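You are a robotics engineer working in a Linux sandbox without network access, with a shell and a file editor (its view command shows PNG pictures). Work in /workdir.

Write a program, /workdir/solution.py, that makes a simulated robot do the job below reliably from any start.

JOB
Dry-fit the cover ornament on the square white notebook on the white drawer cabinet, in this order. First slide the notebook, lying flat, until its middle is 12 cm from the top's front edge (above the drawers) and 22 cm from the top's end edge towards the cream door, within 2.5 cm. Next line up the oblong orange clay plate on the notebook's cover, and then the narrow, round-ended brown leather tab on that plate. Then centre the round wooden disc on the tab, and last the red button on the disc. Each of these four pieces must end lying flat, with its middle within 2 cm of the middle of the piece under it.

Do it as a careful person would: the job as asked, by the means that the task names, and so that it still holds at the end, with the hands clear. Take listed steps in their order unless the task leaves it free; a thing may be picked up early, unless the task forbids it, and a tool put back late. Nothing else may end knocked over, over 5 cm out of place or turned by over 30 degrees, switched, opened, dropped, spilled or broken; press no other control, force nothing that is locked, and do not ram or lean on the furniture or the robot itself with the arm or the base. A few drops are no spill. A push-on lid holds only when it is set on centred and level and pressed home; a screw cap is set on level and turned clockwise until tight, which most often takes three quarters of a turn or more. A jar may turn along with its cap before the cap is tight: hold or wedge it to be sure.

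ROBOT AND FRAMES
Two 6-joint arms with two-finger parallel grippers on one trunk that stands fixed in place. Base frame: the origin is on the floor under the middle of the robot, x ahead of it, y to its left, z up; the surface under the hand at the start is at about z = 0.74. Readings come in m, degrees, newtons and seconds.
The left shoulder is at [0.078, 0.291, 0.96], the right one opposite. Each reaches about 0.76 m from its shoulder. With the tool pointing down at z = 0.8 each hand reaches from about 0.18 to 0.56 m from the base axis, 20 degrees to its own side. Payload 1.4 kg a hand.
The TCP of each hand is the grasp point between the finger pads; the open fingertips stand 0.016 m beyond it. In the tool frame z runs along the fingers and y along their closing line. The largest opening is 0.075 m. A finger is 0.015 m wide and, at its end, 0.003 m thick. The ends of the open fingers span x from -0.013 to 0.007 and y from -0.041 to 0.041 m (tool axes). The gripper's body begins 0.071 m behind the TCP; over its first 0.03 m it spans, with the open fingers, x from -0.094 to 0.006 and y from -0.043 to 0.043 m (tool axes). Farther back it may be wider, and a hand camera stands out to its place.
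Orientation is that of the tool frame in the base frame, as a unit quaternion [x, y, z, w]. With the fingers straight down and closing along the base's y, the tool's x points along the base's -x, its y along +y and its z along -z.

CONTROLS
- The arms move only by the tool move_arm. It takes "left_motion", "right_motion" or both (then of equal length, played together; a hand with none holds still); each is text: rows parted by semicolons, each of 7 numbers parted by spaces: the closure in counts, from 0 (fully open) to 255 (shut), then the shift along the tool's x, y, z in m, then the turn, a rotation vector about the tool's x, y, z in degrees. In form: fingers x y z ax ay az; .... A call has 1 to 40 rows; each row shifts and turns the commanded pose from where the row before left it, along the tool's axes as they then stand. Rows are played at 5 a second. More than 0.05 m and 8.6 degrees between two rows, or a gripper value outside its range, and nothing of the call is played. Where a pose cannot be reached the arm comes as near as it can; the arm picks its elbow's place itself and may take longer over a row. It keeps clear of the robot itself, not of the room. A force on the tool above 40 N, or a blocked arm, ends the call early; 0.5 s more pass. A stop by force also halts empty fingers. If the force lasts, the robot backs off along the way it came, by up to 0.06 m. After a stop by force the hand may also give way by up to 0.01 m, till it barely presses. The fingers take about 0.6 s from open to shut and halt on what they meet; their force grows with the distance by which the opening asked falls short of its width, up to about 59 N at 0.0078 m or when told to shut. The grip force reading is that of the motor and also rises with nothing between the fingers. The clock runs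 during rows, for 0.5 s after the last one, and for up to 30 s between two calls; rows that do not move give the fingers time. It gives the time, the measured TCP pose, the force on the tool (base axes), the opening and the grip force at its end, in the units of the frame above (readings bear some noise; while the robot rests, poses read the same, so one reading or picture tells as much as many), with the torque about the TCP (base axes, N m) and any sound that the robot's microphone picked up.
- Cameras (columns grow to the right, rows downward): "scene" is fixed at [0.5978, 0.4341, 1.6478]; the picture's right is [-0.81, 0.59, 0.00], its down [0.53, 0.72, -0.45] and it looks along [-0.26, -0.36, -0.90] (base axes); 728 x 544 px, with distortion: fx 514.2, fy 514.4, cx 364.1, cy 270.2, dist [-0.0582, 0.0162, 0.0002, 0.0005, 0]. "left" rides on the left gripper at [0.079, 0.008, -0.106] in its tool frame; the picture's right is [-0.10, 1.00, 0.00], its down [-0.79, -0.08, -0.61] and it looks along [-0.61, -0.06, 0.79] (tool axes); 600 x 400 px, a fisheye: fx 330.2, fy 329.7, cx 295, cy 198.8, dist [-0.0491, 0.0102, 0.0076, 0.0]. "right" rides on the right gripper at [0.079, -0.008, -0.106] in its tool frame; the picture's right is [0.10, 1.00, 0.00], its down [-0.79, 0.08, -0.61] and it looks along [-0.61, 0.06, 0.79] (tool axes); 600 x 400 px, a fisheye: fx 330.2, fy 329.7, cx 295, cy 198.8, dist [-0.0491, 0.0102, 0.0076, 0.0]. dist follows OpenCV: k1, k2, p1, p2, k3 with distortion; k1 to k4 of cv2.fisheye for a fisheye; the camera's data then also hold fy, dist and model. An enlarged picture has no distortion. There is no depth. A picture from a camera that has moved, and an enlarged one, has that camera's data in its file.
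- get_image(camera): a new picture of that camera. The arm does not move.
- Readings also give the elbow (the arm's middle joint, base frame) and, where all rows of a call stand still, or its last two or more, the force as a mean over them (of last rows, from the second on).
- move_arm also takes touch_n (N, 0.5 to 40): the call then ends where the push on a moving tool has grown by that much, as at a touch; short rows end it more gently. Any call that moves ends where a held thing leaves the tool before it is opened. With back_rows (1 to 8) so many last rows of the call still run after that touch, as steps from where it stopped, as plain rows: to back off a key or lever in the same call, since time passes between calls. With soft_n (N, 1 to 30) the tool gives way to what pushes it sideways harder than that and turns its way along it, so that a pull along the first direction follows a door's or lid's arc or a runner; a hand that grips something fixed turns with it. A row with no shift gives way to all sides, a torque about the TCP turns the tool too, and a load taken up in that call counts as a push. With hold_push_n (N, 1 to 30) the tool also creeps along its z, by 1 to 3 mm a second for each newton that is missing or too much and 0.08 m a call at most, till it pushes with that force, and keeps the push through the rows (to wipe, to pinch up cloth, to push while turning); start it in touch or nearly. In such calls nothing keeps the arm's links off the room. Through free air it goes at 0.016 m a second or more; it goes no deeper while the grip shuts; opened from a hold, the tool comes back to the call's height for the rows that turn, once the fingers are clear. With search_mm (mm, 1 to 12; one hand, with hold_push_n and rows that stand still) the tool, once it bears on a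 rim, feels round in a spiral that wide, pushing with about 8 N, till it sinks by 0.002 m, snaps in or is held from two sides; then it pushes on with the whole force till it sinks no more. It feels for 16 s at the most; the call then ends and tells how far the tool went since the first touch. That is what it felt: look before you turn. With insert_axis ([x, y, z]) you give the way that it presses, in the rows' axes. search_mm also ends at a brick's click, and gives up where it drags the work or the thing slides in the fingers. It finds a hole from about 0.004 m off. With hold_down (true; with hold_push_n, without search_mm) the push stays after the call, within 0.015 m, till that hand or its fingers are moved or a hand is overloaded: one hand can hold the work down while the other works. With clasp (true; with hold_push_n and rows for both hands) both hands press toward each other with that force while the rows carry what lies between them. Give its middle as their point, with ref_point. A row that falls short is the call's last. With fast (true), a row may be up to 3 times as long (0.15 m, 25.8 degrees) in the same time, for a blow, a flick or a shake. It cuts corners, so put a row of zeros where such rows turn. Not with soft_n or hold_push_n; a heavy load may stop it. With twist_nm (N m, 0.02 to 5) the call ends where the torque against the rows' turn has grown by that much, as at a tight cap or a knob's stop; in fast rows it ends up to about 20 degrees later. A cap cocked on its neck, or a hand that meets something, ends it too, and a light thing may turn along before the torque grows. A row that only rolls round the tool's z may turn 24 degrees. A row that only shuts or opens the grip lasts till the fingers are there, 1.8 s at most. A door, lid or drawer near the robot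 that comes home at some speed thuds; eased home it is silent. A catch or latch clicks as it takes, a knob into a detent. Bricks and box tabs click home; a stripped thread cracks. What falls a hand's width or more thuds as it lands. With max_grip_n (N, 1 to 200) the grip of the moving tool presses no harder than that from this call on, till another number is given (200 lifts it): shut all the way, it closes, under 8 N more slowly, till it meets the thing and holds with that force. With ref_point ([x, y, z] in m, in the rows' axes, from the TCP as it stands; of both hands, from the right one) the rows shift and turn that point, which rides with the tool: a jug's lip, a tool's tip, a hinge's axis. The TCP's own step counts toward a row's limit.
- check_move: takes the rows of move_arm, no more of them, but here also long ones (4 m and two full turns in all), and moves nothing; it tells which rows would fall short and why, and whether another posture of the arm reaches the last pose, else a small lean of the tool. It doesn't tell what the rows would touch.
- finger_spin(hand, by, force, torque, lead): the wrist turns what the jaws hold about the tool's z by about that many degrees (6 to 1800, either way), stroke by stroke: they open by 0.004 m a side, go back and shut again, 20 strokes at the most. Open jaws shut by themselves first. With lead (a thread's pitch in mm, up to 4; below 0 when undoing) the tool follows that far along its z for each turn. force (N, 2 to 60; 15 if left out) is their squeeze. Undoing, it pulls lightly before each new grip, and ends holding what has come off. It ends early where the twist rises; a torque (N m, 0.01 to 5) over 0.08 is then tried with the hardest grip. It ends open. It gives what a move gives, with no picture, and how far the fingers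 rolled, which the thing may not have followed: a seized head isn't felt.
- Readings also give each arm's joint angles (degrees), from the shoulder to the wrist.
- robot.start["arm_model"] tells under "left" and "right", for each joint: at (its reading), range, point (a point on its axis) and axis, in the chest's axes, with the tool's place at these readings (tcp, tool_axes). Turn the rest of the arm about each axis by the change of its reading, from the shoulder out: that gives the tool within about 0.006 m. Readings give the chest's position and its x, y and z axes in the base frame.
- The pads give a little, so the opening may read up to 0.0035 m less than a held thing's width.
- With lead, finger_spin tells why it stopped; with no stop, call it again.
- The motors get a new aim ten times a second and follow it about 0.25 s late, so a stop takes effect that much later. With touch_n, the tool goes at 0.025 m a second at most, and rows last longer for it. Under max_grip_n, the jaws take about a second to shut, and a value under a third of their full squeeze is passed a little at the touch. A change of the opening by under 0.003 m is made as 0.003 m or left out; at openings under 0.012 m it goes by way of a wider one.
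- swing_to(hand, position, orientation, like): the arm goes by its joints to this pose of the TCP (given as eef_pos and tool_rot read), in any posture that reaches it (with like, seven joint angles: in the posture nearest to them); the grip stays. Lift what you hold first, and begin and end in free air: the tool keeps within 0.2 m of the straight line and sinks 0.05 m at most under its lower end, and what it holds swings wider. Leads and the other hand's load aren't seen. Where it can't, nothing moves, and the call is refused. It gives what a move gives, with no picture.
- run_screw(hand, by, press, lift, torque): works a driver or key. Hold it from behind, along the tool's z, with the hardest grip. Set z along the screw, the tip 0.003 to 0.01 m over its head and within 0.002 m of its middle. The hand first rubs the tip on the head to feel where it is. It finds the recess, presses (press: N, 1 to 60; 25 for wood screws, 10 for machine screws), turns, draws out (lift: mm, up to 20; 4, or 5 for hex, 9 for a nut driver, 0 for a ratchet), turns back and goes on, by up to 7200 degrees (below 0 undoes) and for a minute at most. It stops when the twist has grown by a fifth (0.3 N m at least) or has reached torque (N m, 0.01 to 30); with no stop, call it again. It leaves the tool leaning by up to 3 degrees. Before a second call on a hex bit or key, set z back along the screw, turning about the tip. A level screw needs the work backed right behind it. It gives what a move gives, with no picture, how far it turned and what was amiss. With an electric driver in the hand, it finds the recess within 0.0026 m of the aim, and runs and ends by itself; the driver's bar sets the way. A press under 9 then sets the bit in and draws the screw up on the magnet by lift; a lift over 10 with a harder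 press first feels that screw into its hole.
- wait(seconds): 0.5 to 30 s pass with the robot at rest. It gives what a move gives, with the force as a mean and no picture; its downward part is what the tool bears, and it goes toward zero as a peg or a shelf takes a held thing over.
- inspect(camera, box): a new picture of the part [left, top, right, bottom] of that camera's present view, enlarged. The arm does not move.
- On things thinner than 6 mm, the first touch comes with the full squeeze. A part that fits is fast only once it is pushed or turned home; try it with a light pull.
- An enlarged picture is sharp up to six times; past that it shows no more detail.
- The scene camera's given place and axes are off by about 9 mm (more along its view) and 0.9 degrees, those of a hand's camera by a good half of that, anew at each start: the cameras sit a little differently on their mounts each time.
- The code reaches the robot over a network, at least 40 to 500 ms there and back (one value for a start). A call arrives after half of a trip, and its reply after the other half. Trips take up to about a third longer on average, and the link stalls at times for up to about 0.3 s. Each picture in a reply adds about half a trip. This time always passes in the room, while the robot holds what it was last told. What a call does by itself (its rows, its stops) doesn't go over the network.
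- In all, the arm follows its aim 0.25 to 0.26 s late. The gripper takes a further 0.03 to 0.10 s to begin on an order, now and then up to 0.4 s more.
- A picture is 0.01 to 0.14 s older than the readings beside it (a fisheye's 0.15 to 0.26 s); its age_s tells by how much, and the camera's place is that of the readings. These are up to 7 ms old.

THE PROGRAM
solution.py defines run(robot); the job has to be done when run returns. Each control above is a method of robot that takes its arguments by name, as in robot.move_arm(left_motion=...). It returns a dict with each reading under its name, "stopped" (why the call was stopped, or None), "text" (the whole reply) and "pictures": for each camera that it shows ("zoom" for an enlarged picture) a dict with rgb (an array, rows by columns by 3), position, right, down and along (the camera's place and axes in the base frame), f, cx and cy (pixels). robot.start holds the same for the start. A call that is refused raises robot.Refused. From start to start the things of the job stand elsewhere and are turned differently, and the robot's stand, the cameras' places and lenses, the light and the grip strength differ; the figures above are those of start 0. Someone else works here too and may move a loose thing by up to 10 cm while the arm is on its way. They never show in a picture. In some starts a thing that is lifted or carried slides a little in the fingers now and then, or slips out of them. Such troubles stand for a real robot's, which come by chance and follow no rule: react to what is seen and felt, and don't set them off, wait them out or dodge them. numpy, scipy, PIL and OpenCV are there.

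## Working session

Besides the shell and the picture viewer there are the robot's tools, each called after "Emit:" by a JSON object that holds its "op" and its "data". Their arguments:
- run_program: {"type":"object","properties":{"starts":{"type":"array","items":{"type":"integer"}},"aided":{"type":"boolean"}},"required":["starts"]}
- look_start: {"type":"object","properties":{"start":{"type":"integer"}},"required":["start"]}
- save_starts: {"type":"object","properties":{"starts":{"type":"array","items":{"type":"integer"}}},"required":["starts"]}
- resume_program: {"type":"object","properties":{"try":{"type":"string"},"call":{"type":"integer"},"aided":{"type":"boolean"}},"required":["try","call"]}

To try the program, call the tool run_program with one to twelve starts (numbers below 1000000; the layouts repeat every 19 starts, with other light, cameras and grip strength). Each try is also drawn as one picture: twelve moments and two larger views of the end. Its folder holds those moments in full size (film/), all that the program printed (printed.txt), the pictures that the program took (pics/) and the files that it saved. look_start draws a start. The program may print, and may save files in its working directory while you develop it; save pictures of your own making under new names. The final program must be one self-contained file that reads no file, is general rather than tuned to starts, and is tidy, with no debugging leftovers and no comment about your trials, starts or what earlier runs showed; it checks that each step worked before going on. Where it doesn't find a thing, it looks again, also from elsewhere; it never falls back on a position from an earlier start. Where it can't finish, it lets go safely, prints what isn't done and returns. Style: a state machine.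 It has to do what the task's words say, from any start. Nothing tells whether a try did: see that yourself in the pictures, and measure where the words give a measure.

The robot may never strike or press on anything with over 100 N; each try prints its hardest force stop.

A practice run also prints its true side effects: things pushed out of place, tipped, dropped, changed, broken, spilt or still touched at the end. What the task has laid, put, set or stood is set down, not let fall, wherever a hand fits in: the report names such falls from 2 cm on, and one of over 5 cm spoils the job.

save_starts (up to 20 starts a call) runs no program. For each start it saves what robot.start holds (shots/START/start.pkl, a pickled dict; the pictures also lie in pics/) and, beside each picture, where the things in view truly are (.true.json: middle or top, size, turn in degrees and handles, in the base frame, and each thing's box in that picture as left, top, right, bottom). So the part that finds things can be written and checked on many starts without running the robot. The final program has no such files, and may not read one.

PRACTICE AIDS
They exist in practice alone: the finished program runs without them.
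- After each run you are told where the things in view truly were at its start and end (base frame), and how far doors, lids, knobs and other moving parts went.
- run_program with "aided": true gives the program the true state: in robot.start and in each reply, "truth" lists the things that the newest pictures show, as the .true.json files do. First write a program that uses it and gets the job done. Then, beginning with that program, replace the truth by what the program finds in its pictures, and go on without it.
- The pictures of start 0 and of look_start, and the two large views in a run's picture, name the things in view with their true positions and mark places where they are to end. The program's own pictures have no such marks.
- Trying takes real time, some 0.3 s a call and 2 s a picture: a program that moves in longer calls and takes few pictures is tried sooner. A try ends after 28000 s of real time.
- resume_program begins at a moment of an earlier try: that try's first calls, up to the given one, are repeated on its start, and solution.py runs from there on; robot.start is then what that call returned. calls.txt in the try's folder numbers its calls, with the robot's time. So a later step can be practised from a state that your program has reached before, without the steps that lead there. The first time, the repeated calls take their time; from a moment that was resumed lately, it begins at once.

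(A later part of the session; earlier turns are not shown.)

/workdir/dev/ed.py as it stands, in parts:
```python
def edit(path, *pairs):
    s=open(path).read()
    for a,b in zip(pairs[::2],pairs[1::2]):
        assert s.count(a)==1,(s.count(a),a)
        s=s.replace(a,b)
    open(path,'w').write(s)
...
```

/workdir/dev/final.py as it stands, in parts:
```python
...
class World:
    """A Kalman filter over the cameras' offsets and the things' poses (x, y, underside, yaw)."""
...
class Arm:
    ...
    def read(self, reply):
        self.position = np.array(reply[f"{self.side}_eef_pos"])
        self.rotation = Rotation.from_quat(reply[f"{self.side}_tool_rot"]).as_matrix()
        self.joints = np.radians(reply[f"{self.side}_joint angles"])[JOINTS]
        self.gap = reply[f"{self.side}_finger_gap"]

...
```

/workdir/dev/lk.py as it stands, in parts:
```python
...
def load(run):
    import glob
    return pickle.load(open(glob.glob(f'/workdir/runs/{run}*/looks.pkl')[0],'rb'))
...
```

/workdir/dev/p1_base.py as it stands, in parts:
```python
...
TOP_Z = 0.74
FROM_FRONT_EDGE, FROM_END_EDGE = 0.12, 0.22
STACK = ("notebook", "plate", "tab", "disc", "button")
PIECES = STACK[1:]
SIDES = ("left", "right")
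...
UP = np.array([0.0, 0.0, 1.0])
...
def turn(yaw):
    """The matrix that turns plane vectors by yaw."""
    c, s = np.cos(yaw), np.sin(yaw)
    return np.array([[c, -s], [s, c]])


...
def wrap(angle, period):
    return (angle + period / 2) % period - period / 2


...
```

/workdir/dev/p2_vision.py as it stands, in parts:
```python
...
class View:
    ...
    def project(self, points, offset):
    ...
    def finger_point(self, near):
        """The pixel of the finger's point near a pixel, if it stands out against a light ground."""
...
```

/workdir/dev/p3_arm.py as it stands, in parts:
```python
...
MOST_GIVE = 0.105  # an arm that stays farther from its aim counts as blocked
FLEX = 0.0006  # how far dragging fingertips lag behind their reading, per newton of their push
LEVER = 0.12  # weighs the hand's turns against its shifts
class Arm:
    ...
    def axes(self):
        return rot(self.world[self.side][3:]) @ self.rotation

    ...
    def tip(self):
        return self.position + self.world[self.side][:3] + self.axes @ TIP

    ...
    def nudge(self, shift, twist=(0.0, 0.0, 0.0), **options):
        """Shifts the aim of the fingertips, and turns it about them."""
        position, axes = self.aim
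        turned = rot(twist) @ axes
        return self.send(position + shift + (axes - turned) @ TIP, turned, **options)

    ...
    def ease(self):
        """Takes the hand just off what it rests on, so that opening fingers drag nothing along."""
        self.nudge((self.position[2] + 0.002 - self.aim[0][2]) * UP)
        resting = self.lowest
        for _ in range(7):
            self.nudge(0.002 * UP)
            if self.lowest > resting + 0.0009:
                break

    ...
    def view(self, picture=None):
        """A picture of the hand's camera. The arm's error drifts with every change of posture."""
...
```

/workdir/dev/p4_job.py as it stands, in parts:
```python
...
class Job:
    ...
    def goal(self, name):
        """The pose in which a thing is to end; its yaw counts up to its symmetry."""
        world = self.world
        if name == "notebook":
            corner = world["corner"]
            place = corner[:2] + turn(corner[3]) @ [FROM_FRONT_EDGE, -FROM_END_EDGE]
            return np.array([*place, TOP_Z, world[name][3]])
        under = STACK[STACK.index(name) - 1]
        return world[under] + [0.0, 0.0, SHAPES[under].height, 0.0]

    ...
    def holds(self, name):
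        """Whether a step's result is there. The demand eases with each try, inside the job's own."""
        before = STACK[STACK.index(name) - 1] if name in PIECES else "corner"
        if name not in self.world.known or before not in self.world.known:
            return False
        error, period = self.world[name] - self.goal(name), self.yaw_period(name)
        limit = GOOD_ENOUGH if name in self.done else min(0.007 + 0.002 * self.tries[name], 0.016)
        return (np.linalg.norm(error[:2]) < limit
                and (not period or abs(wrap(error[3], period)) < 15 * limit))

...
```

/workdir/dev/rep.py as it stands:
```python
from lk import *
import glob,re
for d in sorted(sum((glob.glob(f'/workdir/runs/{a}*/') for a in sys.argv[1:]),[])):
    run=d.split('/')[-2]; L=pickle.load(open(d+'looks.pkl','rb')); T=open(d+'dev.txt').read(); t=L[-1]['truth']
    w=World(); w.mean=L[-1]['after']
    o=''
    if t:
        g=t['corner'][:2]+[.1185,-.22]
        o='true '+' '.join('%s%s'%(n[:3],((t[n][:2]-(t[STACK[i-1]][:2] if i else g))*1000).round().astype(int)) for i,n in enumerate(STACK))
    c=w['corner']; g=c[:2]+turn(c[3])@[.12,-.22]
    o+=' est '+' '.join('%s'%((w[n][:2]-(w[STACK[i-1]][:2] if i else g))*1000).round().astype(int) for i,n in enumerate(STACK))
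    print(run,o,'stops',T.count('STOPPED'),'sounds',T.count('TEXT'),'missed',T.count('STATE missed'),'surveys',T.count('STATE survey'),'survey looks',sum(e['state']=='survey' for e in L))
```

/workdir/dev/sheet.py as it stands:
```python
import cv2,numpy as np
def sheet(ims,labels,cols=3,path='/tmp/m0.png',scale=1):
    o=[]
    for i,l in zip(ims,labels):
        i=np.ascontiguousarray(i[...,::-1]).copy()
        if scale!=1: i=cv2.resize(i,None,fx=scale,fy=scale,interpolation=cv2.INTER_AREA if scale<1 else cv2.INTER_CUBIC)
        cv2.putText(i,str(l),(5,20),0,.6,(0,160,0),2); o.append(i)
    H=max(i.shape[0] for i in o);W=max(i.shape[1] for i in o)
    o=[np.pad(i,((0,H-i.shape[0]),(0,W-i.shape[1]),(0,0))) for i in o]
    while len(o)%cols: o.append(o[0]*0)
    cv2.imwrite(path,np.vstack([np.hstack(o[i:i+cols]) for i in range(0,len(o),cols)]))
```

```bash
cd /workdir/dev; awk '/^STATE place/{p=1} /^STATE check/{p=0} p' ../runs/019_start17/dev.txt | cut -c1-170 | head -75; awk '/^STATE slide/{p=1} /^STATE check/{p=0} p' ../runs/019_start15/dev.txt | grep -E 'STATE|drag' | cut -c1-170 | tail -14
```

```text
STATE place plate spot None right tilt 0 yaw -2->0 gap 58 off [-0.1 -2.5]
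     mv 164 r nudge<lower<place tip [407.  -42.8 770.3] lag [ 3.6 -0.2  5. ] [ 0.2 -1.  -0.2] gap 49.5 F [-1.1, -2.2, 1.2]
     mv 165 r nudge<lower<place tip [406.7 -43.2 765.6] lag [ 3.3 -0.6  4.5] [ 0.2 -1.  -0.2] gap 49.5 F [-0.8, -0.3, 2.1]
     mv 166 r nudge<lower<place tip [407.  -42.6 763.1] lag [3.6 0.  5. ] [ 0.2 -1.  -0.2] gap 49.5 F [-1.1, 0.2, 1.0]
     mv 167 r nudge<lower<place tip [407.4 -42.3 760.3] lag [4.  0.3 5.2] [ 0.2 -1.  -0.2] gap 49.5 F [-0.1, -0.2, 1.0]
     mv 168 r nudge<lower<place tip [407.5 -42.5 759.6] lag [4.1 0.1 7.5] [ 0.2 -1.  -0.2] gap 49.5 F [2.0, 1.3, 2.7]
     mv 169 r nudge<lower<place tip [407.4 -42.4 759.3] lag [ 4.   0.2 10.2] [ 0.2 -1.  -0.2] gap 49.5 F [1.9, -0.2, 4.9]
     mv 170 r nudge<ease<release tip [405.3 -43.4 760.6] lag [ 2.  -0.8 -0.7] [ 0.1 -0.5 -0.2] gap 49.5 F [0.2, 0.5, 0.2]
     mv 171 r nudge<ease<release tip [404.  -44.3 760.5] lag [ 0.8 -1.6 -2.8] [-0.1 -0.3 -0.1] gap 49.5 F [1.1, -0.2, 0.9]
     mv 172 r nudge<ease<release tip [403.3 -44.6 761.3] lag [ 0.2 -1.9 -4.1] [-0.3 -0.  -0.1] gap 49.5 F [-0.5, -0.9, -1.2]
     mv 173 r nudge<ease<release tip [401.8 -46.  761.5] lag [-1.3 -3.2 -5.9] [-0.5  0.2 -0.1] gap 49.5 F [-0.2, -1.0, -1.2]
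     mv 174 r nudge<ease<release tip [401.4 -46.  761.7] lag [-1.6 -3.2 -7.7] [-0.5  0.3 -0.1] gap 49.5 F [0.3, -0.3, -2.6]
     mv 175 r set_gap<release<place tip [401.8 -45.5 765. ] lag [-1.2 -2.7 -4.4] [-0.6  0.4 -0.1] gap 61.4 F [0.0, -1.1, -0.8]
     mv 176 r nudge<rise<place tip [401.9 -45.8 807.5] lag [-1.  -2.9 -7.3] [-0.8  0.8 -0.1] gap 61.4 F [0.5, -0.2, -1.3]
STATE place tab spot None right tilt 0 yaw -0->1 gap 46 off [0. 0.]
     mv 211 r nudge<lower<place tip [406.3 -45.  780.5] lag [ 2.8 -0.6  5.5] [ 0.1 -0.7  0.3] gap 31.4 F [-1.6, -0.8, 1.4]
     mv 212 r nudge<lower<place tip [406.1 -44.3 775.8] lag [2.6 0.1 5.9] [ 0.2 -0.8  0.3] gap 31.4 F [0.5, -0.7, 1.5]
     mv 213 r nudge<lower<place tip [405.6 -44.6 773. ] lag [2.5 0.6 6.3] [ 0.1 -0.7  0.3] gap 31.4 F [-0.5, -0.7, 1.1]
     mv 214 r nudge<lower<place tip [406.4 -44.  769.9] lag [3.3 1.1 6.2] [ 0.3 -0.9  0.3] gap 31.4 F [0.2, 0.0, 1.5]
     mv 215 r nudge<lower<place tip [406.5 -44.1 767.4] lag [3.4 1.1 6.7] [ 0.2 -0.8  0.3] gap 31.4 F [-0.2, -0.1, 2.8]
     mv 216 r nudge<lower<place tip [406.6 -44.2 767.1] lag [3.5 1.  9.4] [ 0.2 -0.8  0.3] gap 31.4 F [0.0, -1.1, 2.8]
     mv 217 r nudge<lower<place tip [406.5 -44.  766.9] lag [ 3.4  1.2 12.2] [ 0.2 -0.8  0.3] gap 31.4 F [1.2, 0.5, 4.4]
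     mv 218 r nudge<ease<release tip [404.1 -45.6 768.3] lag [ 1.2 -0.4 -0.7] [-0.  -0.2  0.3] gap 31.4 F [-1.3, -0.5, -0.2]
     mv 219 r nudge<ease<release tip [403.  -46.6 769. ] lag [ 0.1 -1.3 -2. ] [-0.3 -0.1  0.2] gap 31.4 F [3.6, 2.7, -0.8]
     mv 220 r nudge<ease<release tip [401.7 -47.1 769.3] lag [-1.1 -1.7 -3.7] [-0.5  0.3  0.3] gap 31.4 F [-0.2, -0.8, 0.3]
     mv 221 r set_gap<release<place tip [401.8 -46.9 769.4] lag [-1.1 -1.5 -3.6] [-0.5  0.2  0.3] gap 43.2 F [1.4, -0.4, -1.5]
     mv 222 r nudge<rise<place tip [399.8 -48.6 813.1] lag [-2.9 -3.1 -9.8] [-0.8  0.7  0.3] gap 43.2 F [0.4, 0.1, -2.1]
STATE place disc spot None right tilt 15 yaw 30->37 gap 65 off [-0.  0.]
     mv 261 r nudge<lower<place tip [402.3 -44.9 778.6] lag [-1.2 -1.1  2.5] [0.  0.  0.2] gap 49.8 F [-2.3, -2.9, 0.8]
     mv 262 r nudge<lower<place tip [402.9 -44.9 775.6] lag [-1.3 -1.7  2.7] [0.  0.  0.1] gap 49.8 F [-1.0, -0.5, 0.9]
     mv 263 r nudge<lower<place tip [404.  -44.  773.6] lag [-0.2 -0.8  3.7] [ 0.1 -0.1  0.1] gap 49.8 F [-0.1, -0.5, 1.2]
     mv 264 r nudge<lower<place tip [405.2 -42.9 772.1] lag [0.9 0.3 5.2] [ 0.2 -0.3  0.2] gap 49.8 F [-0.9, -1.2, 0.9]
     mv 265 r nudge<lower<place tip [406.  -42.2 770.9] lag [1.6 0.9 7. ] [ 0.4 -0.6  0.2] gap 49.8 F [0.4, -0.9, 1.7]
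     mv 266 r nudge<lower<place tip [407.1 -41.6 770.6] lag [2.7 1.5 9.7] [ 0.5 -0.7  0.2] gap 49.8 F [0.3, -0.7, 4.1]
     mv 267 r nudge<lower<place tip [407.9 -41.1 770.3] lag [ 3.5  2.  12.4] [ 0.6 -0.9  0.1] gap 49.5 F [-2.3, -0.7, 5.2]
     mv 268 r nudge<ease<release tip [406.1 -42.6 771.1] lag [ 1.8  0.6 -1.2] [ 0.3 -0.5  0.1] gap 49.5 F [-0.4, -0.1, -0.5]
     mv 269 r nudge<ease<release tip [404.3 -43.5 771.6] lag [ 0.1 -0.3 -2.7] [ 0.2 -0.2  0.1] gap 49.5 F [1.2, 0.8, -1.1]
     mv 270 r nudge<ease<release tip [402.4 -45.1 771.3] lag [-1.7 -1.8 -5. ] [-0.2  0.3  0.2] gap 49.5 F [-0.8, -0.1, -2.0]
     mv 271 r nudge<ease<release tip [401.7 -46.7 772. ] lag [-2.3 -3.3 -6.3] [-0.4  0.6  0.1] gap 49.5 F [4.2, 2.1, -3.4]
     mv 272 r set_gap<release<place tip [400.5 -46.5 772.3] lag [-3.5 -3.1 -6. ] [-0.6  0.8  0.2] gap 61.4 F [-0.5, -0.5, -1.0]
     mv 273 r nudge<rise<place tip [400.6 -46.5 817.8] lag [-3.3 -3.  -7.8] [-0.8  1.2  0.2] gap 61.4 F [0.2, 0.0, -1.5]
STATE place button spot None left tilt 10 yaw -45->-45 gap 43 off [0. 0.]
     mv 307 l nudge<lower<place tip [403.4 -45.4 792.6] lag [-1.7  0.7 -1. ] [-0.   0.4 -0.1] gap 28.7 F [3.4, -3.1, 1.1]
     mv 308 l nudge<lower<place tip [404.9 -47.  791.5] lag [-0.3 -0.8  3.5] [-0.4  0.1 -0.1] gap 28.7 F [1.4, -1.3, 1.2]
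     mv 309 l nudge<lower<place tip [402.4 -45.1 783.6] lag [-1.3 -0.3  0.7] [-0.2  0.4 -0.1] gap 28.7 F [2.9, -2.6, -0.4]
     mv 310 l nudge<lower<place tip [402.8 -45.  782.1] lag [-1.  -0.2  2.2] [-0.4  0.2 -0.1] gap 28.7 F [2.1, -2.6, -0.5]
     mv 311 l nudge<lower<place tip [403.4 -45.7 781. ] lag [-0.4 -0.8  4.1] [-0.6  0.  -0.1] gap 28.7 F [2.5, -2.6, 1.0]
     mv 312 l nudge<lower<place tip [403.7 -46.  780.4] lag [-0.1 -1.1  6.5] [-0.6  0.  -0.1] gap 28.7 F [1.5, -0.4, 1.9]
     mv 313 l nudge<lower<place tip [404.2 -47.  778.6] lag [ 0.3 -2.1  7.7] [-0.8 -0.2 -0.1] gap 28.7 F [2.7, -2.2, 1.6]
     mv 314 l nudge<lower<place tip [404.1 -47.4 777.6] lag [ 0.2 -2.5  9.7] [-0.8 -0.2 -0.1] gap 28.7 F [1.0, -1.7, 4.3]
     mv 315 l nudge<lower<place tip [404.5 -48.3 777.4] lag [ 0.6 -3.3 12.5] [-1.  -0.4 -0.2] gap 28.7 F [1.7, -1.8, 3.8]
     mv 316 l nudge<ease<release tip [402.6 -45.9 778.5] lag [-1.2 -1.  -0.9] [-0.5 -0.  -0.1] gap 28.7 F [-0.8, 0.6, -1.2]
     mv 317 l nudge<ease<release tip [400.9 -44.8 779.4] lag [-2.8  0.  -2. ] [-0.2  0.4 -0.1] gap 28.7 F [-1.1, 1.8, -0.8]
     mv 318 l set_gap<release<place tip [401.5 -44.5 780.8] lag [-2.2  0.2 -0.6] [-0.   0.4  0. ] gap 40.9 F [-3.1, 3.3, -0.4]
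     mv 319 l nudge<rise<place tip [400.6 -43.2 825.1] lag [-2.9  1.4 -8.7] [ 0.5  1.  -0.1] gap 40.9 F [-1.7, 1.8, -1.6]
     mv 69 l press<drag<slide tip [384.3 -12.  757.5] lag [47.8  0.1 53.6] [-1.9 -8.6  0.6] gap 38.5 F [10.5, 1.0, 17.1]
     mv 70 l press<drag<slide tip [384.2 -11.9 757.1] lag [52.6  0.9 52.9] [-1.8 -9.6  0.5] gap 38.5 F [8.0, 2.7, 18.2]
     mv 71 l press<drag<slide tip [383.8 -12.3 757.3] lag [56.3  1.4 52.8] [ -2.  -10.5   0.4] gap 38.5 F [9.8, 2.3, 17.8]
     mv 72 l press<drag<slide tip [386.  -12.1 761. ] lag [2.2 0.4 3.8] [-0.3 -0.3  0.2] gap 38.9 F [-5.2, 4.7, 0.8]
STATE slide notebook spot [416.3 -42.6] right tilt 0 yaw 40->40 gap 40 off [0. 0.]
     mv 97 r press<drag<slide tip [421.9 -36.7 756.1] lag [60.  46.  50.8] [ 10.3 -13.4   0. ] gap 39.2 F [7.4, 5.0, 17.3]
     mv 98 r press<drag<slide tip [417.2 -40.9 755.8] lag [76.6 59.2 45.3] [ 13.5 -17.2  -0.4] gap 39.2 F [7.7, 6.9, 18.1]
     mv 99 r press<drag<slide tip [391.9 -60.7 757.1] lag [63.7 49.4 41.2] [ 11.4 -14.8  -0.3] gap 39.2 F [7.1, 5.4, 18.7]
     mv 100 r press<drag<slide tip [397.  -56.6 759.9] lag [5.  4.  2.9] [ 0.8 -0.7 -0.4] gap 39.2 F [3.8, 2.7, 1.2]
STATE slide notebook spot [416.2 -42.8] right tilt 0 yaw 40->40 gap 40 off [0. 0.]
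     mv 126 r press<drag<slide tip [416.6 -40.4 757.4] lag [-33.5 -29.8  46.5] [-6.7  7.7  0.3] gap 40.3 F [-6.7, -5.6, 19.6]
     mv 127 r press<drag<slide tip [418.9 -38.7 757.6] lag [-41.8 -36.1  50.4] [-8.   9.7 -0.1] gap 40.3 F [-9.6, -8.6, 19.2]
     mv 128 r press<drag<slide tip [432.5 -27.6 757.4] lag [-40.7 -34.6  50.4] [-7.7  9.4  0. ] gap 40.3 F [-4.6, -3.8, 21.3]
     mv 129 r press<drag<slide tip [434.  -27.3 760.8] lag [1.4 0.2 3.4] [ 0.3 -0.2  0.1] gap 40.3 F [-3.9, -4.1, 1.3]
```

```bash
cd /workdir/dev; cat slides.py; cat ed.py; awk 'length>100{print FILENAME": "FNR": "$0}' p1_base.py p2_vision.py p3_arm.py p4_job.py; ls ../runs/019_start17 ../runs/019_start17/film | head -40; tail -c 1500 ../runs/019_start17/printed.txt
```

```text
from lk import *
import re,glob
for d in sorted(sum((glob.glob(f'/workdir/runs/{a}*/') for a in sys.argv[1:]),[])):
    run=d.split('/')[-2]; L=pickle.load(open(d+'looks.pkl','rb')); T=open(d+'dev.txt').read().split('\n'); out=[]
    for i in range(1,len(L)):
        if L[i]['state']=='check' and L[i-1]['state']=='inspect' and 'notebook' in L[i]['truth']:
            a,b=L[i-1]['truth']['notebook'],L[i]['truth']['notebook']
            mv=[l for l in T if l.startswith('     mv') and L[i-1]['n']<int(l.split()[1])<L[i]['n'] and ('drag' in l or 'bear' in l)]
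            if not mv: continue
            tip=[np.array(re.search(r'tip \[(.*?)\]',l)[1].split(),float) for l in mv]
            out.append('%.0f/%.0f'%(np.linalg.norm(b[:2]-a[:2])*1000,np.linalg.norm((tip[-1]-tip[0])[:2])))
    g=L[-1]['truth']['corner'][:2]+[.1185,-.22]
    print(run,'notebook/finger mm',' '.join(out),'end err',(L[-1]['truth']['notebook'][:2]-g)*1000)
def edit(path, *pairs):
    s=open(path).read()
    for a,b in zip(pairs[::2],pairs[1::2]):
        assert s.count(a)==1,(s.count(a),a)
        s=s.replace(a,b)
    open(path,'w').write(s)
def between(path,a,b,new):
    s=open(path).read()
    assert s.count(a)==1,(s.count(a),a)
    i=s.index(a); j=s.index(b,i+len(a)) if b else len(s)
    open(path,'w').write(s[:i]+new+s[j:])
p2_vision.py: 179:         peaks = usable & (sharp >= np.roll(sharp, 1, axis=1)) & (sharp >= np.roll(sharp, -1, axis=1))
p2_vision.py: 192:         usual = np.hypot(0.85, 0.00045 * self.focal[0] / np.linalg.norm(points - self.centre, axis=1))
p3_arm.py: 258:             pixel = view.finger_point(view.project(self.position + self.rotation @ apex, np.zeros(6)))
p4_job.py: 155:                 point = arm.axes.T @ np.append(self.origin[:2] - arm.tip[:2], arm.lowest - arm.tip[2])
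p4_job.py: 164:         """Looks at a piece that wasn't caught. It is squeezed out on the side where its middle was."""
p4_job.py: 264:         """Whether a step's result is there. The demand eases with each try, inside the job's own."""
p4_job.py: 280:         """Sets subject, spot and plan for a step, or for clearing its way; returns the next move."""
p4_job.py: 356:         end_yaws = (wrap(goal[3] + np.arange(0, 2 * np.pi, period), 2 * np.pi) if period else [None])
p4_job.py: 367:         """How far from the subject a finger can stand on this side, on the top and touching nothing."""
p4_job.py: 406:         """The option that an arm reaches at both ends with the least tilt and the straightest wrist."""
../runs/019_start17:
calls.txt
dev.txt
film
film.png
looks.pkl
pics
printed.txt
solution.py

../runs/019_start17/film:
00_0s.png
01_31s.png
02_61s.png
03_99s.png
04_126s.png
05_159s.png
06_200s.png
07_250s.png
08_316s.png
09_436s.png
10_539s.png
11_654s.png
Done: the notebook is in its place, with plate, tab, disc and button stacked on it.
sur sli:not sli:not sli:not app:pla sur app:pla pla app:tab pla app:dis pla app:but pla fin | calls 330 looks 45
```

```bash
cd /workdir/dev; cat > /tmp/s2.py <<'E'
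import sys; sys.path.insert(0,'/workdir/dev')
from lk import *
import re,glob
for d in sorted(sum((glob.glob(f'/workdir/runs/{a}*/') for a in sys.argv[1:]),[])):
    run=d.split('/')[-2]; L=pickle.load(open(d+'looks.pkl','rb')); T=open(d+'dev.txt').read().split('\n'); out=[]
    S=[l for l in T if l.startswith('STATE slide')]; k=0
    for i in range(1,len(L)):
        if L[i]['state']=='check' and L[i-1]['state']=='inspect':
            mv=[l for l in T if l.startswith('     mv') and L[i-1]['n']<int(l.split()[1])<L[i]['n'] and ('drag' in l)]
            if not mv: continue
            s=S[k]; k+=1
            if 'notebook' not in s: continue
            w=World(); w.mean=L[i-1]['after']; a=w['notebook'][:2]; w.mean=L[i+1]['after']; b=w['notebook'][:2]
            spot=np.array(re.search(r'spot \[(.*?)\]',s)[1].split(),float)/1000
            D=np.linalg.norm(spot-a); way=(spot-a)/D
            out.append('%s %.0f->%.0f(%.0f) n%d'%(s.split('] ')[1][0],D*1000,(b-a)@way*1000,np.cross(way,b-a)*1000,len(mv)))
    print(run,' | '.join(out))
E
python3 /tmp/s2.py 017 018 019 2>/dev/null
```

```text
017_start10 l 48->48(-5) n6 | l 94->81(-2) n7 | l 13->16(-2) n3
017_start6 l 138->55(-0) n8 | l 84->49(-2) n6 | l 35->38(4) n4
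017_start9 l 138->114(-1) n9 | l 24->28(-2) n5
018_start11 l 131->47(-3) n6 | l 84->56(-6) n6 | l 28->28(-6) n3
018_start12 l 139->97(4) n8 | l 41->49(2) n6
018_start13 l 138->82(-5) n9 | l 58->57(-1) n5
018_start14 l 138->66(-2) n9 | l 72->73(-3) n7
019_start15 l 138->72(-0) n9 | l 66->52(-1) n7 | r 14->31(2) n4 | r 17->26(-0) n4
019_start16 l 139->80(-3) n8 | l 58->59(1) n8
019_start17 l 139->71(-2) n8 | l 67->51(-0) n5 | r 16->22(-1) n3
019_start18 l 108->84(5) n11 | r 25->33(-3) n3
```

```bash
cd /workdir/dev; cp -r /workdir/dev /tmp/dev_backup_019; python3 - <<'E'
from ed import *
edit('p1_base.py',
'FROM_FRONT_EDGE, FROM_END_EDGE = 0.12, 0.22\n',
'FROM_FRONT_EDGE, FROM_END_EDGE = 0.12, 0.22\nEDGE_INSET = 0.004  # from above, the front edge shows this far inside the top\n')
edit('p2_vision.py',
'''        peaks = usable & (sharp >= np.roll(sharp, 1, axis=1)) & (sharp >= np.roll(sharp, -1, axis=1))
''','''        peaks = usable & (sharp >= np.maximum(*(np.roll(sharp, n, axis=1) for n in (1, -1))))
''',
'''        usual = np.hypot(0.85, 0.00045 * self.focal[0] / np.linalg.norm(points - self.centre, axis=1))
''','''        distance = np.linalg.norm(points - self.centre, axis=1)
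        usual = np.hypot(0.85, 0.00045 * self.focal[0] / distance)
''')
edit('p3_arm.py',
'FLEX = 0.0006 ','FLEX = 0.0004 ',
'''            pixel = view.finger_point(view.project(self.position + self.rotation @ apex, np.zeros(6)))
''','''            expected = view.project(self.position + self.rotation @ apex, np.zeros(6))
            pixel = view.finger_point(expected)
''',
'''        self.nudge((self.position[2] + 0.002 - self.aim[0][2]) * UP)
        resting = self.lowest
        for _ in range(7):
            self.nudge(0.002 * UP)
''','''        place = self.tip[:2]
        self.nudge((self.position[2] + 0.002 - self.aim[0][2]) * UP)
        resting = self.lowest
        for _ in range(7):
            self.nudge([*(0.7 * (place - self.tip[:2])), 0.002])
''')
edit('p4_job.py',
'''                point = arm.axes.T @ np.append(self.origin[:2] - arm.tip[:2], arm.lowest - arm.tip[2])
''','''                point = arm.axes.T @ (np.append(self.origin[:2], arm.lowest) - arm.tip)
''',
'''"""Looks at a piece that wasn't caught. It is squeezed out on the side where its middle was."""''',
'''"""Looks at a piece that wasn't caught. It escapes to the side where its middle was."""''',
'''"""Whether a step's result is there. The demand eases with each try, inside the job's own."""''',
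'''"""Whether a step's result is there. The demand eases with each try, within the job's."""''',
'''"""Sets subject, spot and plan for a step, or for clearing its way; returns the next move."""''',
'''"""Sets subject, spot and plan for a step, or for clearing its way; returns the move."""''',
'''        end_yaws = (wrap(goal[3] + np.arange(0, 2 * np.pi, period), 2 * np.pi) if period else [None])
''','''        end_yaws = wrap(goal[3] + np.arange(0, 2 * np.pi, period), 2 * np.pi) if period else [None]
''',
'''"""How far from the subject a finger can stand on this side, on the top and touching nothing."""''',
'''"""How far from this side of the subject a finger can stand on the top, touching nothing."""''',
'''"""The option that an arm reaches at both ends with the least tilt and the straightest wrist."""''',
'''"""The option that an arm reaches at both ends, with little tilt and a straight wrist."""''',
'''            place = corner[:2] + turn(corner[3]) @ [FROM_FRONT_EDGE, -FROM_END_EDGE]
''','''            place = corner[:2] + turn(corner[3]) @ [FROM_FRONT_EDGE - EDGE_INSET, -FROM_END_EDGE]
''',
'min(0.007 + 0.002 * self.tries[name], 0.016)','min(0.009 + 0.002 * self.tries[name], 0.015)')
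E
sed -i 's/g=c\[:2\]+turn(c\[3\])@\[.12,-.22\]/g=c[:2]+turn(c[3])@[.116,-.22]/' rep.py; ./build.sh dev
```

```text
1370 final.py
```

Emit:
{"op": "run_program", "data": {"starts": [19,20,21]}}

```text
start 19: the program ran to its end; ended at 527 s after 276 calls; force stops 0; side effects: none; picture: runs/020_start19/film.png
truly, at the start (base frame, m): notebook middle [0.512, 0.142, 0.75], turned -180.0 degrees; side cabinet top top [0.512, -0.1, 0.74], turned -90.0 degrees; polymer clay slab middle [0.43, -0.127, 0.744], turned 180.0 degrees; stiff leather tab middle [0.446, -0.191, 0.741], turned 180.0 degrees; wooden magnet blank middle [0.589, -0.128, 0.744], turned -160.0 degrees; coat button middle [0.323, 0.236, 0.742], turned 127.0 degrees; typewriter a key middle [0.408, -0.267, 0.772], slid to -0.0 (shut 0.0, open 0.003); typewriter q key middle [0.423, -0.267, 0.778], slid to -0.0 (shut 0.0, open 0.003); typewriter z key middle [0.389, -0.273, 0.766], slid to -0.0 (shut 0.0, open 0.003); typewriter s key middle [0.403, -0.279, 0.772], slid to -0.0 (shut 0.0, open 0.003); typewriter w key middle [0.419, -0.278, 0.778], slid to -0.0 (shut 0.0, open 0.003); typewriter x key middle [0.385, -0.285, 0.766], slid to -0.0 (shut 0.0, open 0.003); typewriter d key middle [0.398, -0.291, 0.772], slid to -0.0 (shut 0.0, open 0.003); typewriter e key middle [0.414, -0.29, 0.778], slid to -0.0 (shut 0.0, open 0.003); typewriter c key middle [0.38, -0.297, 0.766], slid to -0.0 (shut 0.0, open 0.003); typewriter f key middle [0.393, -0.303, 0.772], slid to -0.0 (shut 0.0, open 0.003)
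truly, at the end (base frame, m): notebook middle [0.415, 0.054, 0.75], turned 179.0 degrees; side cabinet top top [0.512, -0.1, 0.74], turned -90.0 degrees; polymer clay slab middle [0.411, 0.053, 0.764], turned 179.0 degrees; stiff leather tab middle [0.413, 0.054, 0.769], turned 178.0 degrees; wooden magnet blank middle [0.415, 0.058, 0.774], turned -161.0 degrees; coat button middle [0.415, 0.056, 0.781], turned 122.0 degrees; typewriter m key middle [0.361, -0.345, 0.766], slid to -0.0 (shut 0.0, open 0.003); typewriter n key middle [0.365, -0.333, 0.766], slid to -0.0 (shut 0.0, open 0.003); typewriter k key middle [0.374, -0.35, 0.772], slid to -0.0 (shut 0.0, open 0.003); typewriter l key middle [0.369, -0.362, 0.772], slid to -0.0 (shut 0.0, open 0.003); typewriter j key middle [0.379, -0.338, 0.772], slid to -0.0 (shut 0.0, open 0.003); typewriter b key middle [0.37, -0.321, 0.766], slid to -0.0 (shut 0.0, open 0.003); typewriter space bar middle [0.363, -0.304, 0.762], slid to -0.0 (shut 0.0, open 0.003); typewriter h key middle [0.384, -0.326, 0.772], slid to -0.0 (shut 0.0, open 0.003); typewriter o key middle [0.385, -0.361, 0.778], slid to -0.0 (shut 0.0, open 0.003); typewriter i key middle [0.39, -0.35, 0.778], slid to -0.0 (shut 0.0, open 0.003)
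truly, parts that move: typewriter a key slides from 0 (shut) to 3 (open) mm: -0 at the start, -0 to -0 on the way, -0 at the end; typewriter q key slides from 0 (shut) to 3 (open) mm: -0 at the start, -0 to -0 on the way, -0 at the end; typewriter z key slides from 0 (shut) to 3 (open) mm: -0 at the start, -0 to -0 on the way, -0 at the end; typewriter s key slides from 0 (shut) to 3 (open) mm: -0 at the start, -0 to -0 on the way, -0 at the end; typewriter w key slides from 0 (shut) to 3 (open) mm: -0 at the start, -0 to -0 on the way, -0 at the end; typewriter x key slides from 0 (shut) to 3 (open) mm: -0 at the start, -0 to -0 on the way, -0 at the end; typewriter d key slides from 0 (shut) to 3 (open) mm: -0 at the start, -0 to -0 on the way, -0 at the end; typewriter e key slides from 0 (shut) to 3 (open) mm: -0 at the start, -0 to -0 on the way, -0 at the end
Done: the notebook is in its place, with plate, tab, disc and button stacked on it.
sur sli:not sli:not app:pla pla app:tab pla app:dis pla app:but pla fin | calls 276 looks 37

start 20: the program ran to its end; ended at 288 s after 154 calls; force stops 0; side effects: none; picture: runs/020_start20/film.png
truly, at the start (base frame, m): notebook middle [0.53, 0.09, 0.75], turned 180.0 degrees; side cabinet top top [0.512, -0.15, 0.74], turned -90.0 degrees; polymer clay slab middle [0.511, -0.189, 0.744], turned 180.0 degrees; stiff leather tab middle [0.398, -0.239, 0.741], turned 180.0 degrees; wooden magnet blank middle [0.545, -0.063, 0.744], turned -95.0 degrees; coat button middle [0.319, 0.154, 0.742], turned -37.0 degrees; typewriter q key middle [0.423, -0.317, 0.778], slid to -0.0 (shut 0.0, open 0.003); typewriter a key middle [0.408, -0.317, 0.772], slid to -0.0 (shut 0.0, open 0.003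); typewriter w key middle [0.419, -0.328, 0.778], slid to -0.0 (shut 0.0, open 0.003); typewriter s key middle [0.403, -0.329, 0.772], slid to -0.0 (shut 0.0, open 0.003); typewriter z key middle [0.389, -0.323, 0.766], slid to -0.0 (shut 0.0, open 0.003); typewriter e key middle [0.414, -0.34, 0.778], slid to -0.0 (shut 0.0, open 0.003); typewriter d key middle [0.398, -0.341, 0.772], slid to -0.0 (shut 0.0, open 0.003); typewriter x key middle [0.385, -0.335, 0.766], slid to -0.0 (shut 0.0, open 0.003); typewriter r key middle [0.409, -0.352, 0.778], slid to -0.0 (shut 0.0, open 0.003); typewriter f key middle [0.393, -0.353, 0.772], slid to -0.0 (shut 0.0, open 0.003)
truly, at the end (base frame, m): notebook middle [0.413, 0.004, 0.75], turned 176.0 degrees; side cabinet top top [0.512, -0.15, 0.74], turned -90.0 degrees; polymer clay slab middle [0.411, 0.003, 0.764], turned 176.0 degrees; stiff leather tab middle [0.408, -0.036, 0.765], turned 176.0 degrees; wooden magnet blank middle [0.545, -0.063, 0.744], turned -95.0 degrees; coat button middle [0.319, 0.154, 0.742], turned -37.0 degrees; typewriter space bar middle [0.363, -0.354, 0.762], slid to -0.0 (shut 0.0, open 0.003); typewriter v key middle [0.375, -0.359, 0.766], slid to -0.0 (shut 0.0, open 0.003); typewriter c key middle [0.38, -0.347, 0.766], slid to -0.0 (shut 0.0, open 0.003); typewriter b key middle [0.37, -0.371, 0.766], slid to -0.0 (shut 0.0, open 0.003); typewriter x key middle [0.385, -0.335, 0.766], slid to -0.0 (shut 0.0, open 0.003); typewriter n key middle [0.365, -0.383, 0.766], slid to -0.0 (shut 0.0, open 0.003); typewriter g key middle [0.388, -0.364, 0.772], slid to -0.0 (shut 0.0, open 0.003); typewriter f key middle [0.393, -0.353, 0.772], slid to -0.0 (shut 0.0, open 0.003);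 typewriter z key middle [0.389, -0.323, 0.766], slid to -0.0 (shut 0.0, open 0.003); typewriter h key middle [0.384, -0.376, 0.772], slid to -0.0 (shut 0.0, open 0.003)
truly, parts that move: typewriter q key slides from 0 (shut) to 3 (open) mm: -0 at the start, -0 to -0 on the way, -0 at the end; typewriter a key slides from 0 (shut) to 3 (open) mm: -0 at the start, -0 to -0 on the way, -0 at the end; typewriter w key slides from 0 (shut) to 3 (open) mm: -0 at the start, -0 to -0 on the way, -0 at the end; typewriter s key slides from 0 (shut) to 3 (open) mm: -0 at the start, -0 to -0 on the way, -0 at the end; typewriter z key slides from 0 (shut) to 3 (open) mm: -0 at the start, -0 to -0 on the way, -0 at the end; typewriter e key slides from 0 (shut) to 3 (open) mm: -0 at the start, -0 to -0 on the way, -0 at the end; typewriter d key slides from 0 (shut) to 3 (open) mm: -0 at the start, -0 to -0 on the way, -0 at the end; typewriter x key slides from 0 (shut) to 3 (open) mm: -0 at the start, -0 to -0 on the way, -0 at the end
stopped: stopped in row 9 (right hand): the held thing left the tool; the commanded pose 
Not done: tab, disc, button not in place.
sur sli:not sli:not app:pla pla app:tab giv | calls 154 looks 20

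start 21: the program ran to its end; ended at 507 s after 267 calls; force stops 0; side effects: none; picture: runs/020_start21/film.png
truly, at the start (base frame, m): notebook middle [0.53, 0.09, 0.75], turned 180.0 degrees; side cabinet top top [0.512, -0.15, 0.74], turned -90.0 degrees; polymer clay slab middle [0.477, -0.212, 0.744], turned 180.0 degrees; stiff leather tab middle [0.398, -0.221, 0.741], turned 180.0 degrees; wooden magnet blank middle [0.578, -0.243, 0.744], turned 177.0 degrees; coat button middle [0.34, 0.189, 0.742], turned -107.0 degrees; typewriter a key middle [0.408, -0.317, 0.772], slid to -0.0 (shut 0.0, open 0.003); typewriter q key middle [0.423, -0.317, 0.778], slid to -0.0 (shut 0.0, open 0.003); typewriter z key middle [0.389, -0.323, 0.766], slid to -0.0 (shut 0.0, open 0.003); typewriter w key middle [0.419, -0.328, 0.778], slid to -0.0 (shut 0.0, open 0.003); typewriter s key middle [0.403, -0.329, 0.772], slid to -0.0 (shut 0.0, open 0.003); typewriter x key middle [0.385, -0.335, 0.766], slid to -0.0 (shut 0.0, open 0.003); typewriter e key middle [0.414, -0.34, 0.778], slid to -0.0 (shut 0.0, open 0.003); typewriter d key middle [0.398, -0.341, 0.772], slid to -0.0 (shut 0.0, open 0.003); typewriter c key middle [0.38, -0.347, 0.766], slid to -0.0 (shut 0.0, open 0.003); typewriter r key middle [0.409, -0.352, 0.778], slid to -0.0 (shut 0.0, open 0.003)
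truly, at the end (base frame, m): notebook middle [0.412, 0.006, 0.75], turned 177.0 degrees; side cabinet top top [0.512, -0.15, 0.74], turned -90.0 degrees; polymer clay slab middle [0.411, 0.008, 0.764], turned 177.0 degrees; stiff leather tab middle [0.412, 0.01, 0.769], turned 177.0 degrees; wooden magnet blank middle [0.415, 0.013, 0.774], turned 175.0 degrees; coat button middle [0.414, 0.014, 0.781], turned -118.0 degrees; typewriter space bar middle [0.363, -0.354, 0.762], slid to -0.0 (shut 0.0, open 0.003); typewriter c key middle [0.38, -0.347, 0.766], slid to -0.0 (shut 0.0, open 0.003); typewriter v key middle [0.375, -0.359, 0.766], slid to -0.0 (shut 0.0, open 0.003); typewriter x key middle [0.385, -0.335, 0.766], slid to -0.0 (shut 0.0, open 0.003); typewriter b key middle [0.37, -0.371, 0.766], slid to -0.0 (shut 0.0, open 0.003); typewriter z key middle [0.389, -0.323, 0.766], slid to -0.0 (shut 0.0, open 0.003); typewriter f key middle [0.393, -0.353, 0.772], slid to -0.0 (shut 0.0, open 0.003); typewriter g key middle [0.388, -0.364, 0.772], slid to -0.0 (shut 0.0, open 0.003); typewriter d key middle [0.398, -0.341, 0.772], slid to -0.0 (shut 0.0, open 0.003); typewriter n key middle [0.365, -0.383, 0.766], slid to -0.0 (shut 0.0, open 0.003)
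truly, parts that move: typewriter a key slides from 0 (shut) to 3 (open) mm: -0 at the start, -0 to -0 on the way, -0 at the end; typewriter q key slides from 0 (shut) to 3 (open) mm: -0 at the start, -0 to -0 on the way, -0 at the end; typewriter z key slides from 0 (shut) to 3 (open) mm: -0 at the start, -0 to -0 on the way, -0 at the end; typewriter w key slides from 0 (shut) to 3 (open) mm: -0 at the start, -0 to -0 on the way, -0 at the end; typewriter s key slides from 0 (shut) to 3 (open) mm: -0 at the start, -0 to -0 on the way, -0 at the end; typewriter x key slides from 0 (shut) to 3 (open) mm: -0 at the start, -0 to -0 on the way, -0 at the end; typewriter e key slides from 0 (shut) to 3 (open) mm: -0 at the start, -0 to -0 on the way, -0 at the end; typewriter d key slides from 0 (shut) to 3 (open) mm: -0 at the start, -0 to -0 on the way, -0 at the end
Done: the notebook is in its place, with plate, tab, disc and button stacked on it.
sur sli:not sli:not app:pla pla app:tab pla app:dis pla app:but pla fin | calls 267 looks 37
```

```bash
cd /workdir/dev; tail -32 ../runs/020_start20/dev.txt | cut -c1-200; python3 lk.py 020_start20:14,15,16,17,18,19
```

```text
     mv 128 r nudge<settle<approach tip [ 399.  -239.4  756.7] lag [ 4.8 -0.7  3.9] [-0.  -1.1 -0.2] gap 45.1 F [-0.5, 0.5, 1.1]
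     mv 129 r nudge<settle<approach tip [ 395.  -238.9  754.4] lag [ 1.9 -1.5  2.1] [-0.3 -0.1 -0.2] gap 45.1 F [-0.7, 0.6, 0.3]
     mv 130 r nudge<settle<approach tip [ 396.3 -237.8  754.3] lag [ 0.5 -1.3  0.9] [-0.2  0.1 -0.2] gap 45.1 F [-0.2, 0.2, 0.0]
     mv 131 r nudge<settle<approach tip [ 397.9 -237.7  754.2] lag [ 0.5 -1.1 -0.4] [-0.2  0.1 -0.2] gap 45.1 F [1.0, 0.2, -1.0]
  LOOK 17 call 134 right 0.3s not51[412,4,-4d] pla26[409,4,-3d] tab52[398,-238,-0d] dis45[544,-64] | drop [] missed [] off [1.  1.2 0.5] [ 1.  -1.  -0.7] 
STATE grasp tab spot None right tilt 5 yaw -0->-4 gap 46 off [0. 0.]
     mv 135 r nudge<lower<grasp tip [ 400.7 -237.5  751.9] lag [ 2.8 -0.2  3.1] [-0.1 -0.5 -0.2] gap 45.1 F [0.1, -0.2, 1.5]
     mv 136 r nudge<lower<grasp tip [ 400.6 -237.5  747.8] lag [ 4.  -0.1  3.7] [-0.1 -0.7 -0.1] gap 45.1 F [0.3, -0.8, 1.4]
     mv 137 r nudge<lower<grasp tip [ 400.5 -237.5  744.8] lag [5.4 0.  3.7] [-0.1 -0.7 -0.1] gap 45.1 F [-0.3, 0.1, 1.7]
     mv 138 r nudge<lower<grasp tip [ 399.6 -237.5  741.2] lag [4.5 0.  3.1] [-0.1 -0.6 -0.1] gap 45.1 F [0.5, -0.9, 1.7]
     mv 139 r nudge<lower<grasp tip [ 400.  -237.5  740. ] lag [4.9 0.  4.9] [-0.1 -0.6 -0.1] gap 45.1 F [-2.3, -0.4, 4.2]
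     mv 140 r nudge<lower<grasp tip [ 400.1 -237.9  739.9] lag [ 5.  -0.4  7.8] [-0.1 -0.6 -0.1] gap 45.1 F [-1.8, -0.1, 6.1]
     mv 141 r set_gap<grasp tip [ 400.  -239.6  739.6] lag [ 4.9 -1.9  7.5] [-0.6 -0.7  0. ] gap 31.2 F [1.1, -0.3, 5.2]
STATE carry tab spot None right tilt 5 yaw -0->-4 gap 46 off [0. 0.]
     mv 142 r nudge<rise<carry tip [ 391.8 -240.6  777.7] lag [-2.8 -2.9 -5.7] [-0.8  1.  -0. ] gap 31.2 F [-0.2, -0.3, -2.3]
     mv 143 r go<carry tip [418.3 -67.7 783.1] lag [ 2.2 -1.3  2. ] [ 0.5 -0.1  0.2] gap 31.2 F [-4.8, -4.2, 0.6]
  LOOK 18 call 145 right 0.3s not54[412,5,-4d] pla70[409,4,-3d] dis45[543,-64] | drop [] missed [] off [-0.3 -2.4  1.1] [ 0.9  0.1 -0.4] hold [1.9 0.4 0.3] -0
     mv 146 r nudge<rise<carrying_poses tip [412.3 -72.4 792.5] lag [-1.8 -2.1 -8.7] [-0.4  1.3  0.3] gap 31.2 F [0.3, 0.3, -3.2]
   STOPPED stopped in row 9 (right hand): the held thing left the tool; the commanded pose is now the measured one
     mv 147 r go<carry tip [412.3  -0.1 798.8] lag [0. 0. 0.] [0. 0. 0.] gap 0.0 F [1.4, -1.2, 0.9]
     mv 148 r nudge<rise<lost_hold tip [411.1  -1.6 826.5] lag [-1.  -1.3 -7.4] [-0.4  0.6  0.1] gap 0.0 F [0.7, 0.4, -1.4]
STATE check tab spot None right tilt 5 yaw -0->-4 gap 46 off [0. 0.]
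     mv 149 r set_gap<overlook<check tip [412.1  -1.  830.2] lag [-0.1 -0.8 -3.6] [-0.3  0.4 -0. ] gap 74.6 F [2.4, 2.9, 0.0]
     mv 150 r go<travel<overlook tip [372.8   1.5 854. ] lag [ 0.2 -0.8 -5.6] [-0.2  0.3  0.1] gap 74.6 F [5.5, 3.9, -0.3]
  LOOK 19 call 152 right 0.5s not86[412,5,-4d] pla50[409,4,-4d] tab49*[405,-34,-3d] dis49[543,-63] but36[318,156] | drop [] missed [] off [-0.7  0.2 -0.3] [ 0.5  0.2 -0.5] 
STATE choose tab spot None right tilt 5 yaw -0->-4 gap 46 off [0. 0.]
STATE give_up tab spot None 
     mv 153 r go<travel<park tip [371.6   2.6 872.4] lag [-0.5 -1.3 -7.6] [-0.2  0.6 -0. ] gap 74.6 F [-1.6, -1.1, -2.0]
     mv 154 r go<travel<park tip [ 282.7 -319.8  927.9] lag [ 2.6  0.2 -2.1] [-0.1 -0.2  0. ] gap 74.6 F [3.2, 0.7, 0.2]
mounts left [8, 8] [-3.2  3.1  8.1]
mounts right [3, 6] [ 1.4  1.7 -3.5]
final {'notebook': array([411.6,   5.3]), 'plate': array([409.4,   4.5]), 'tab': array([404.7, -33.7]), 'disc': array([543.3, -62.6]), 'button': array([317.6, 156.1]), 'corner': array([296. , 230.7])}
```

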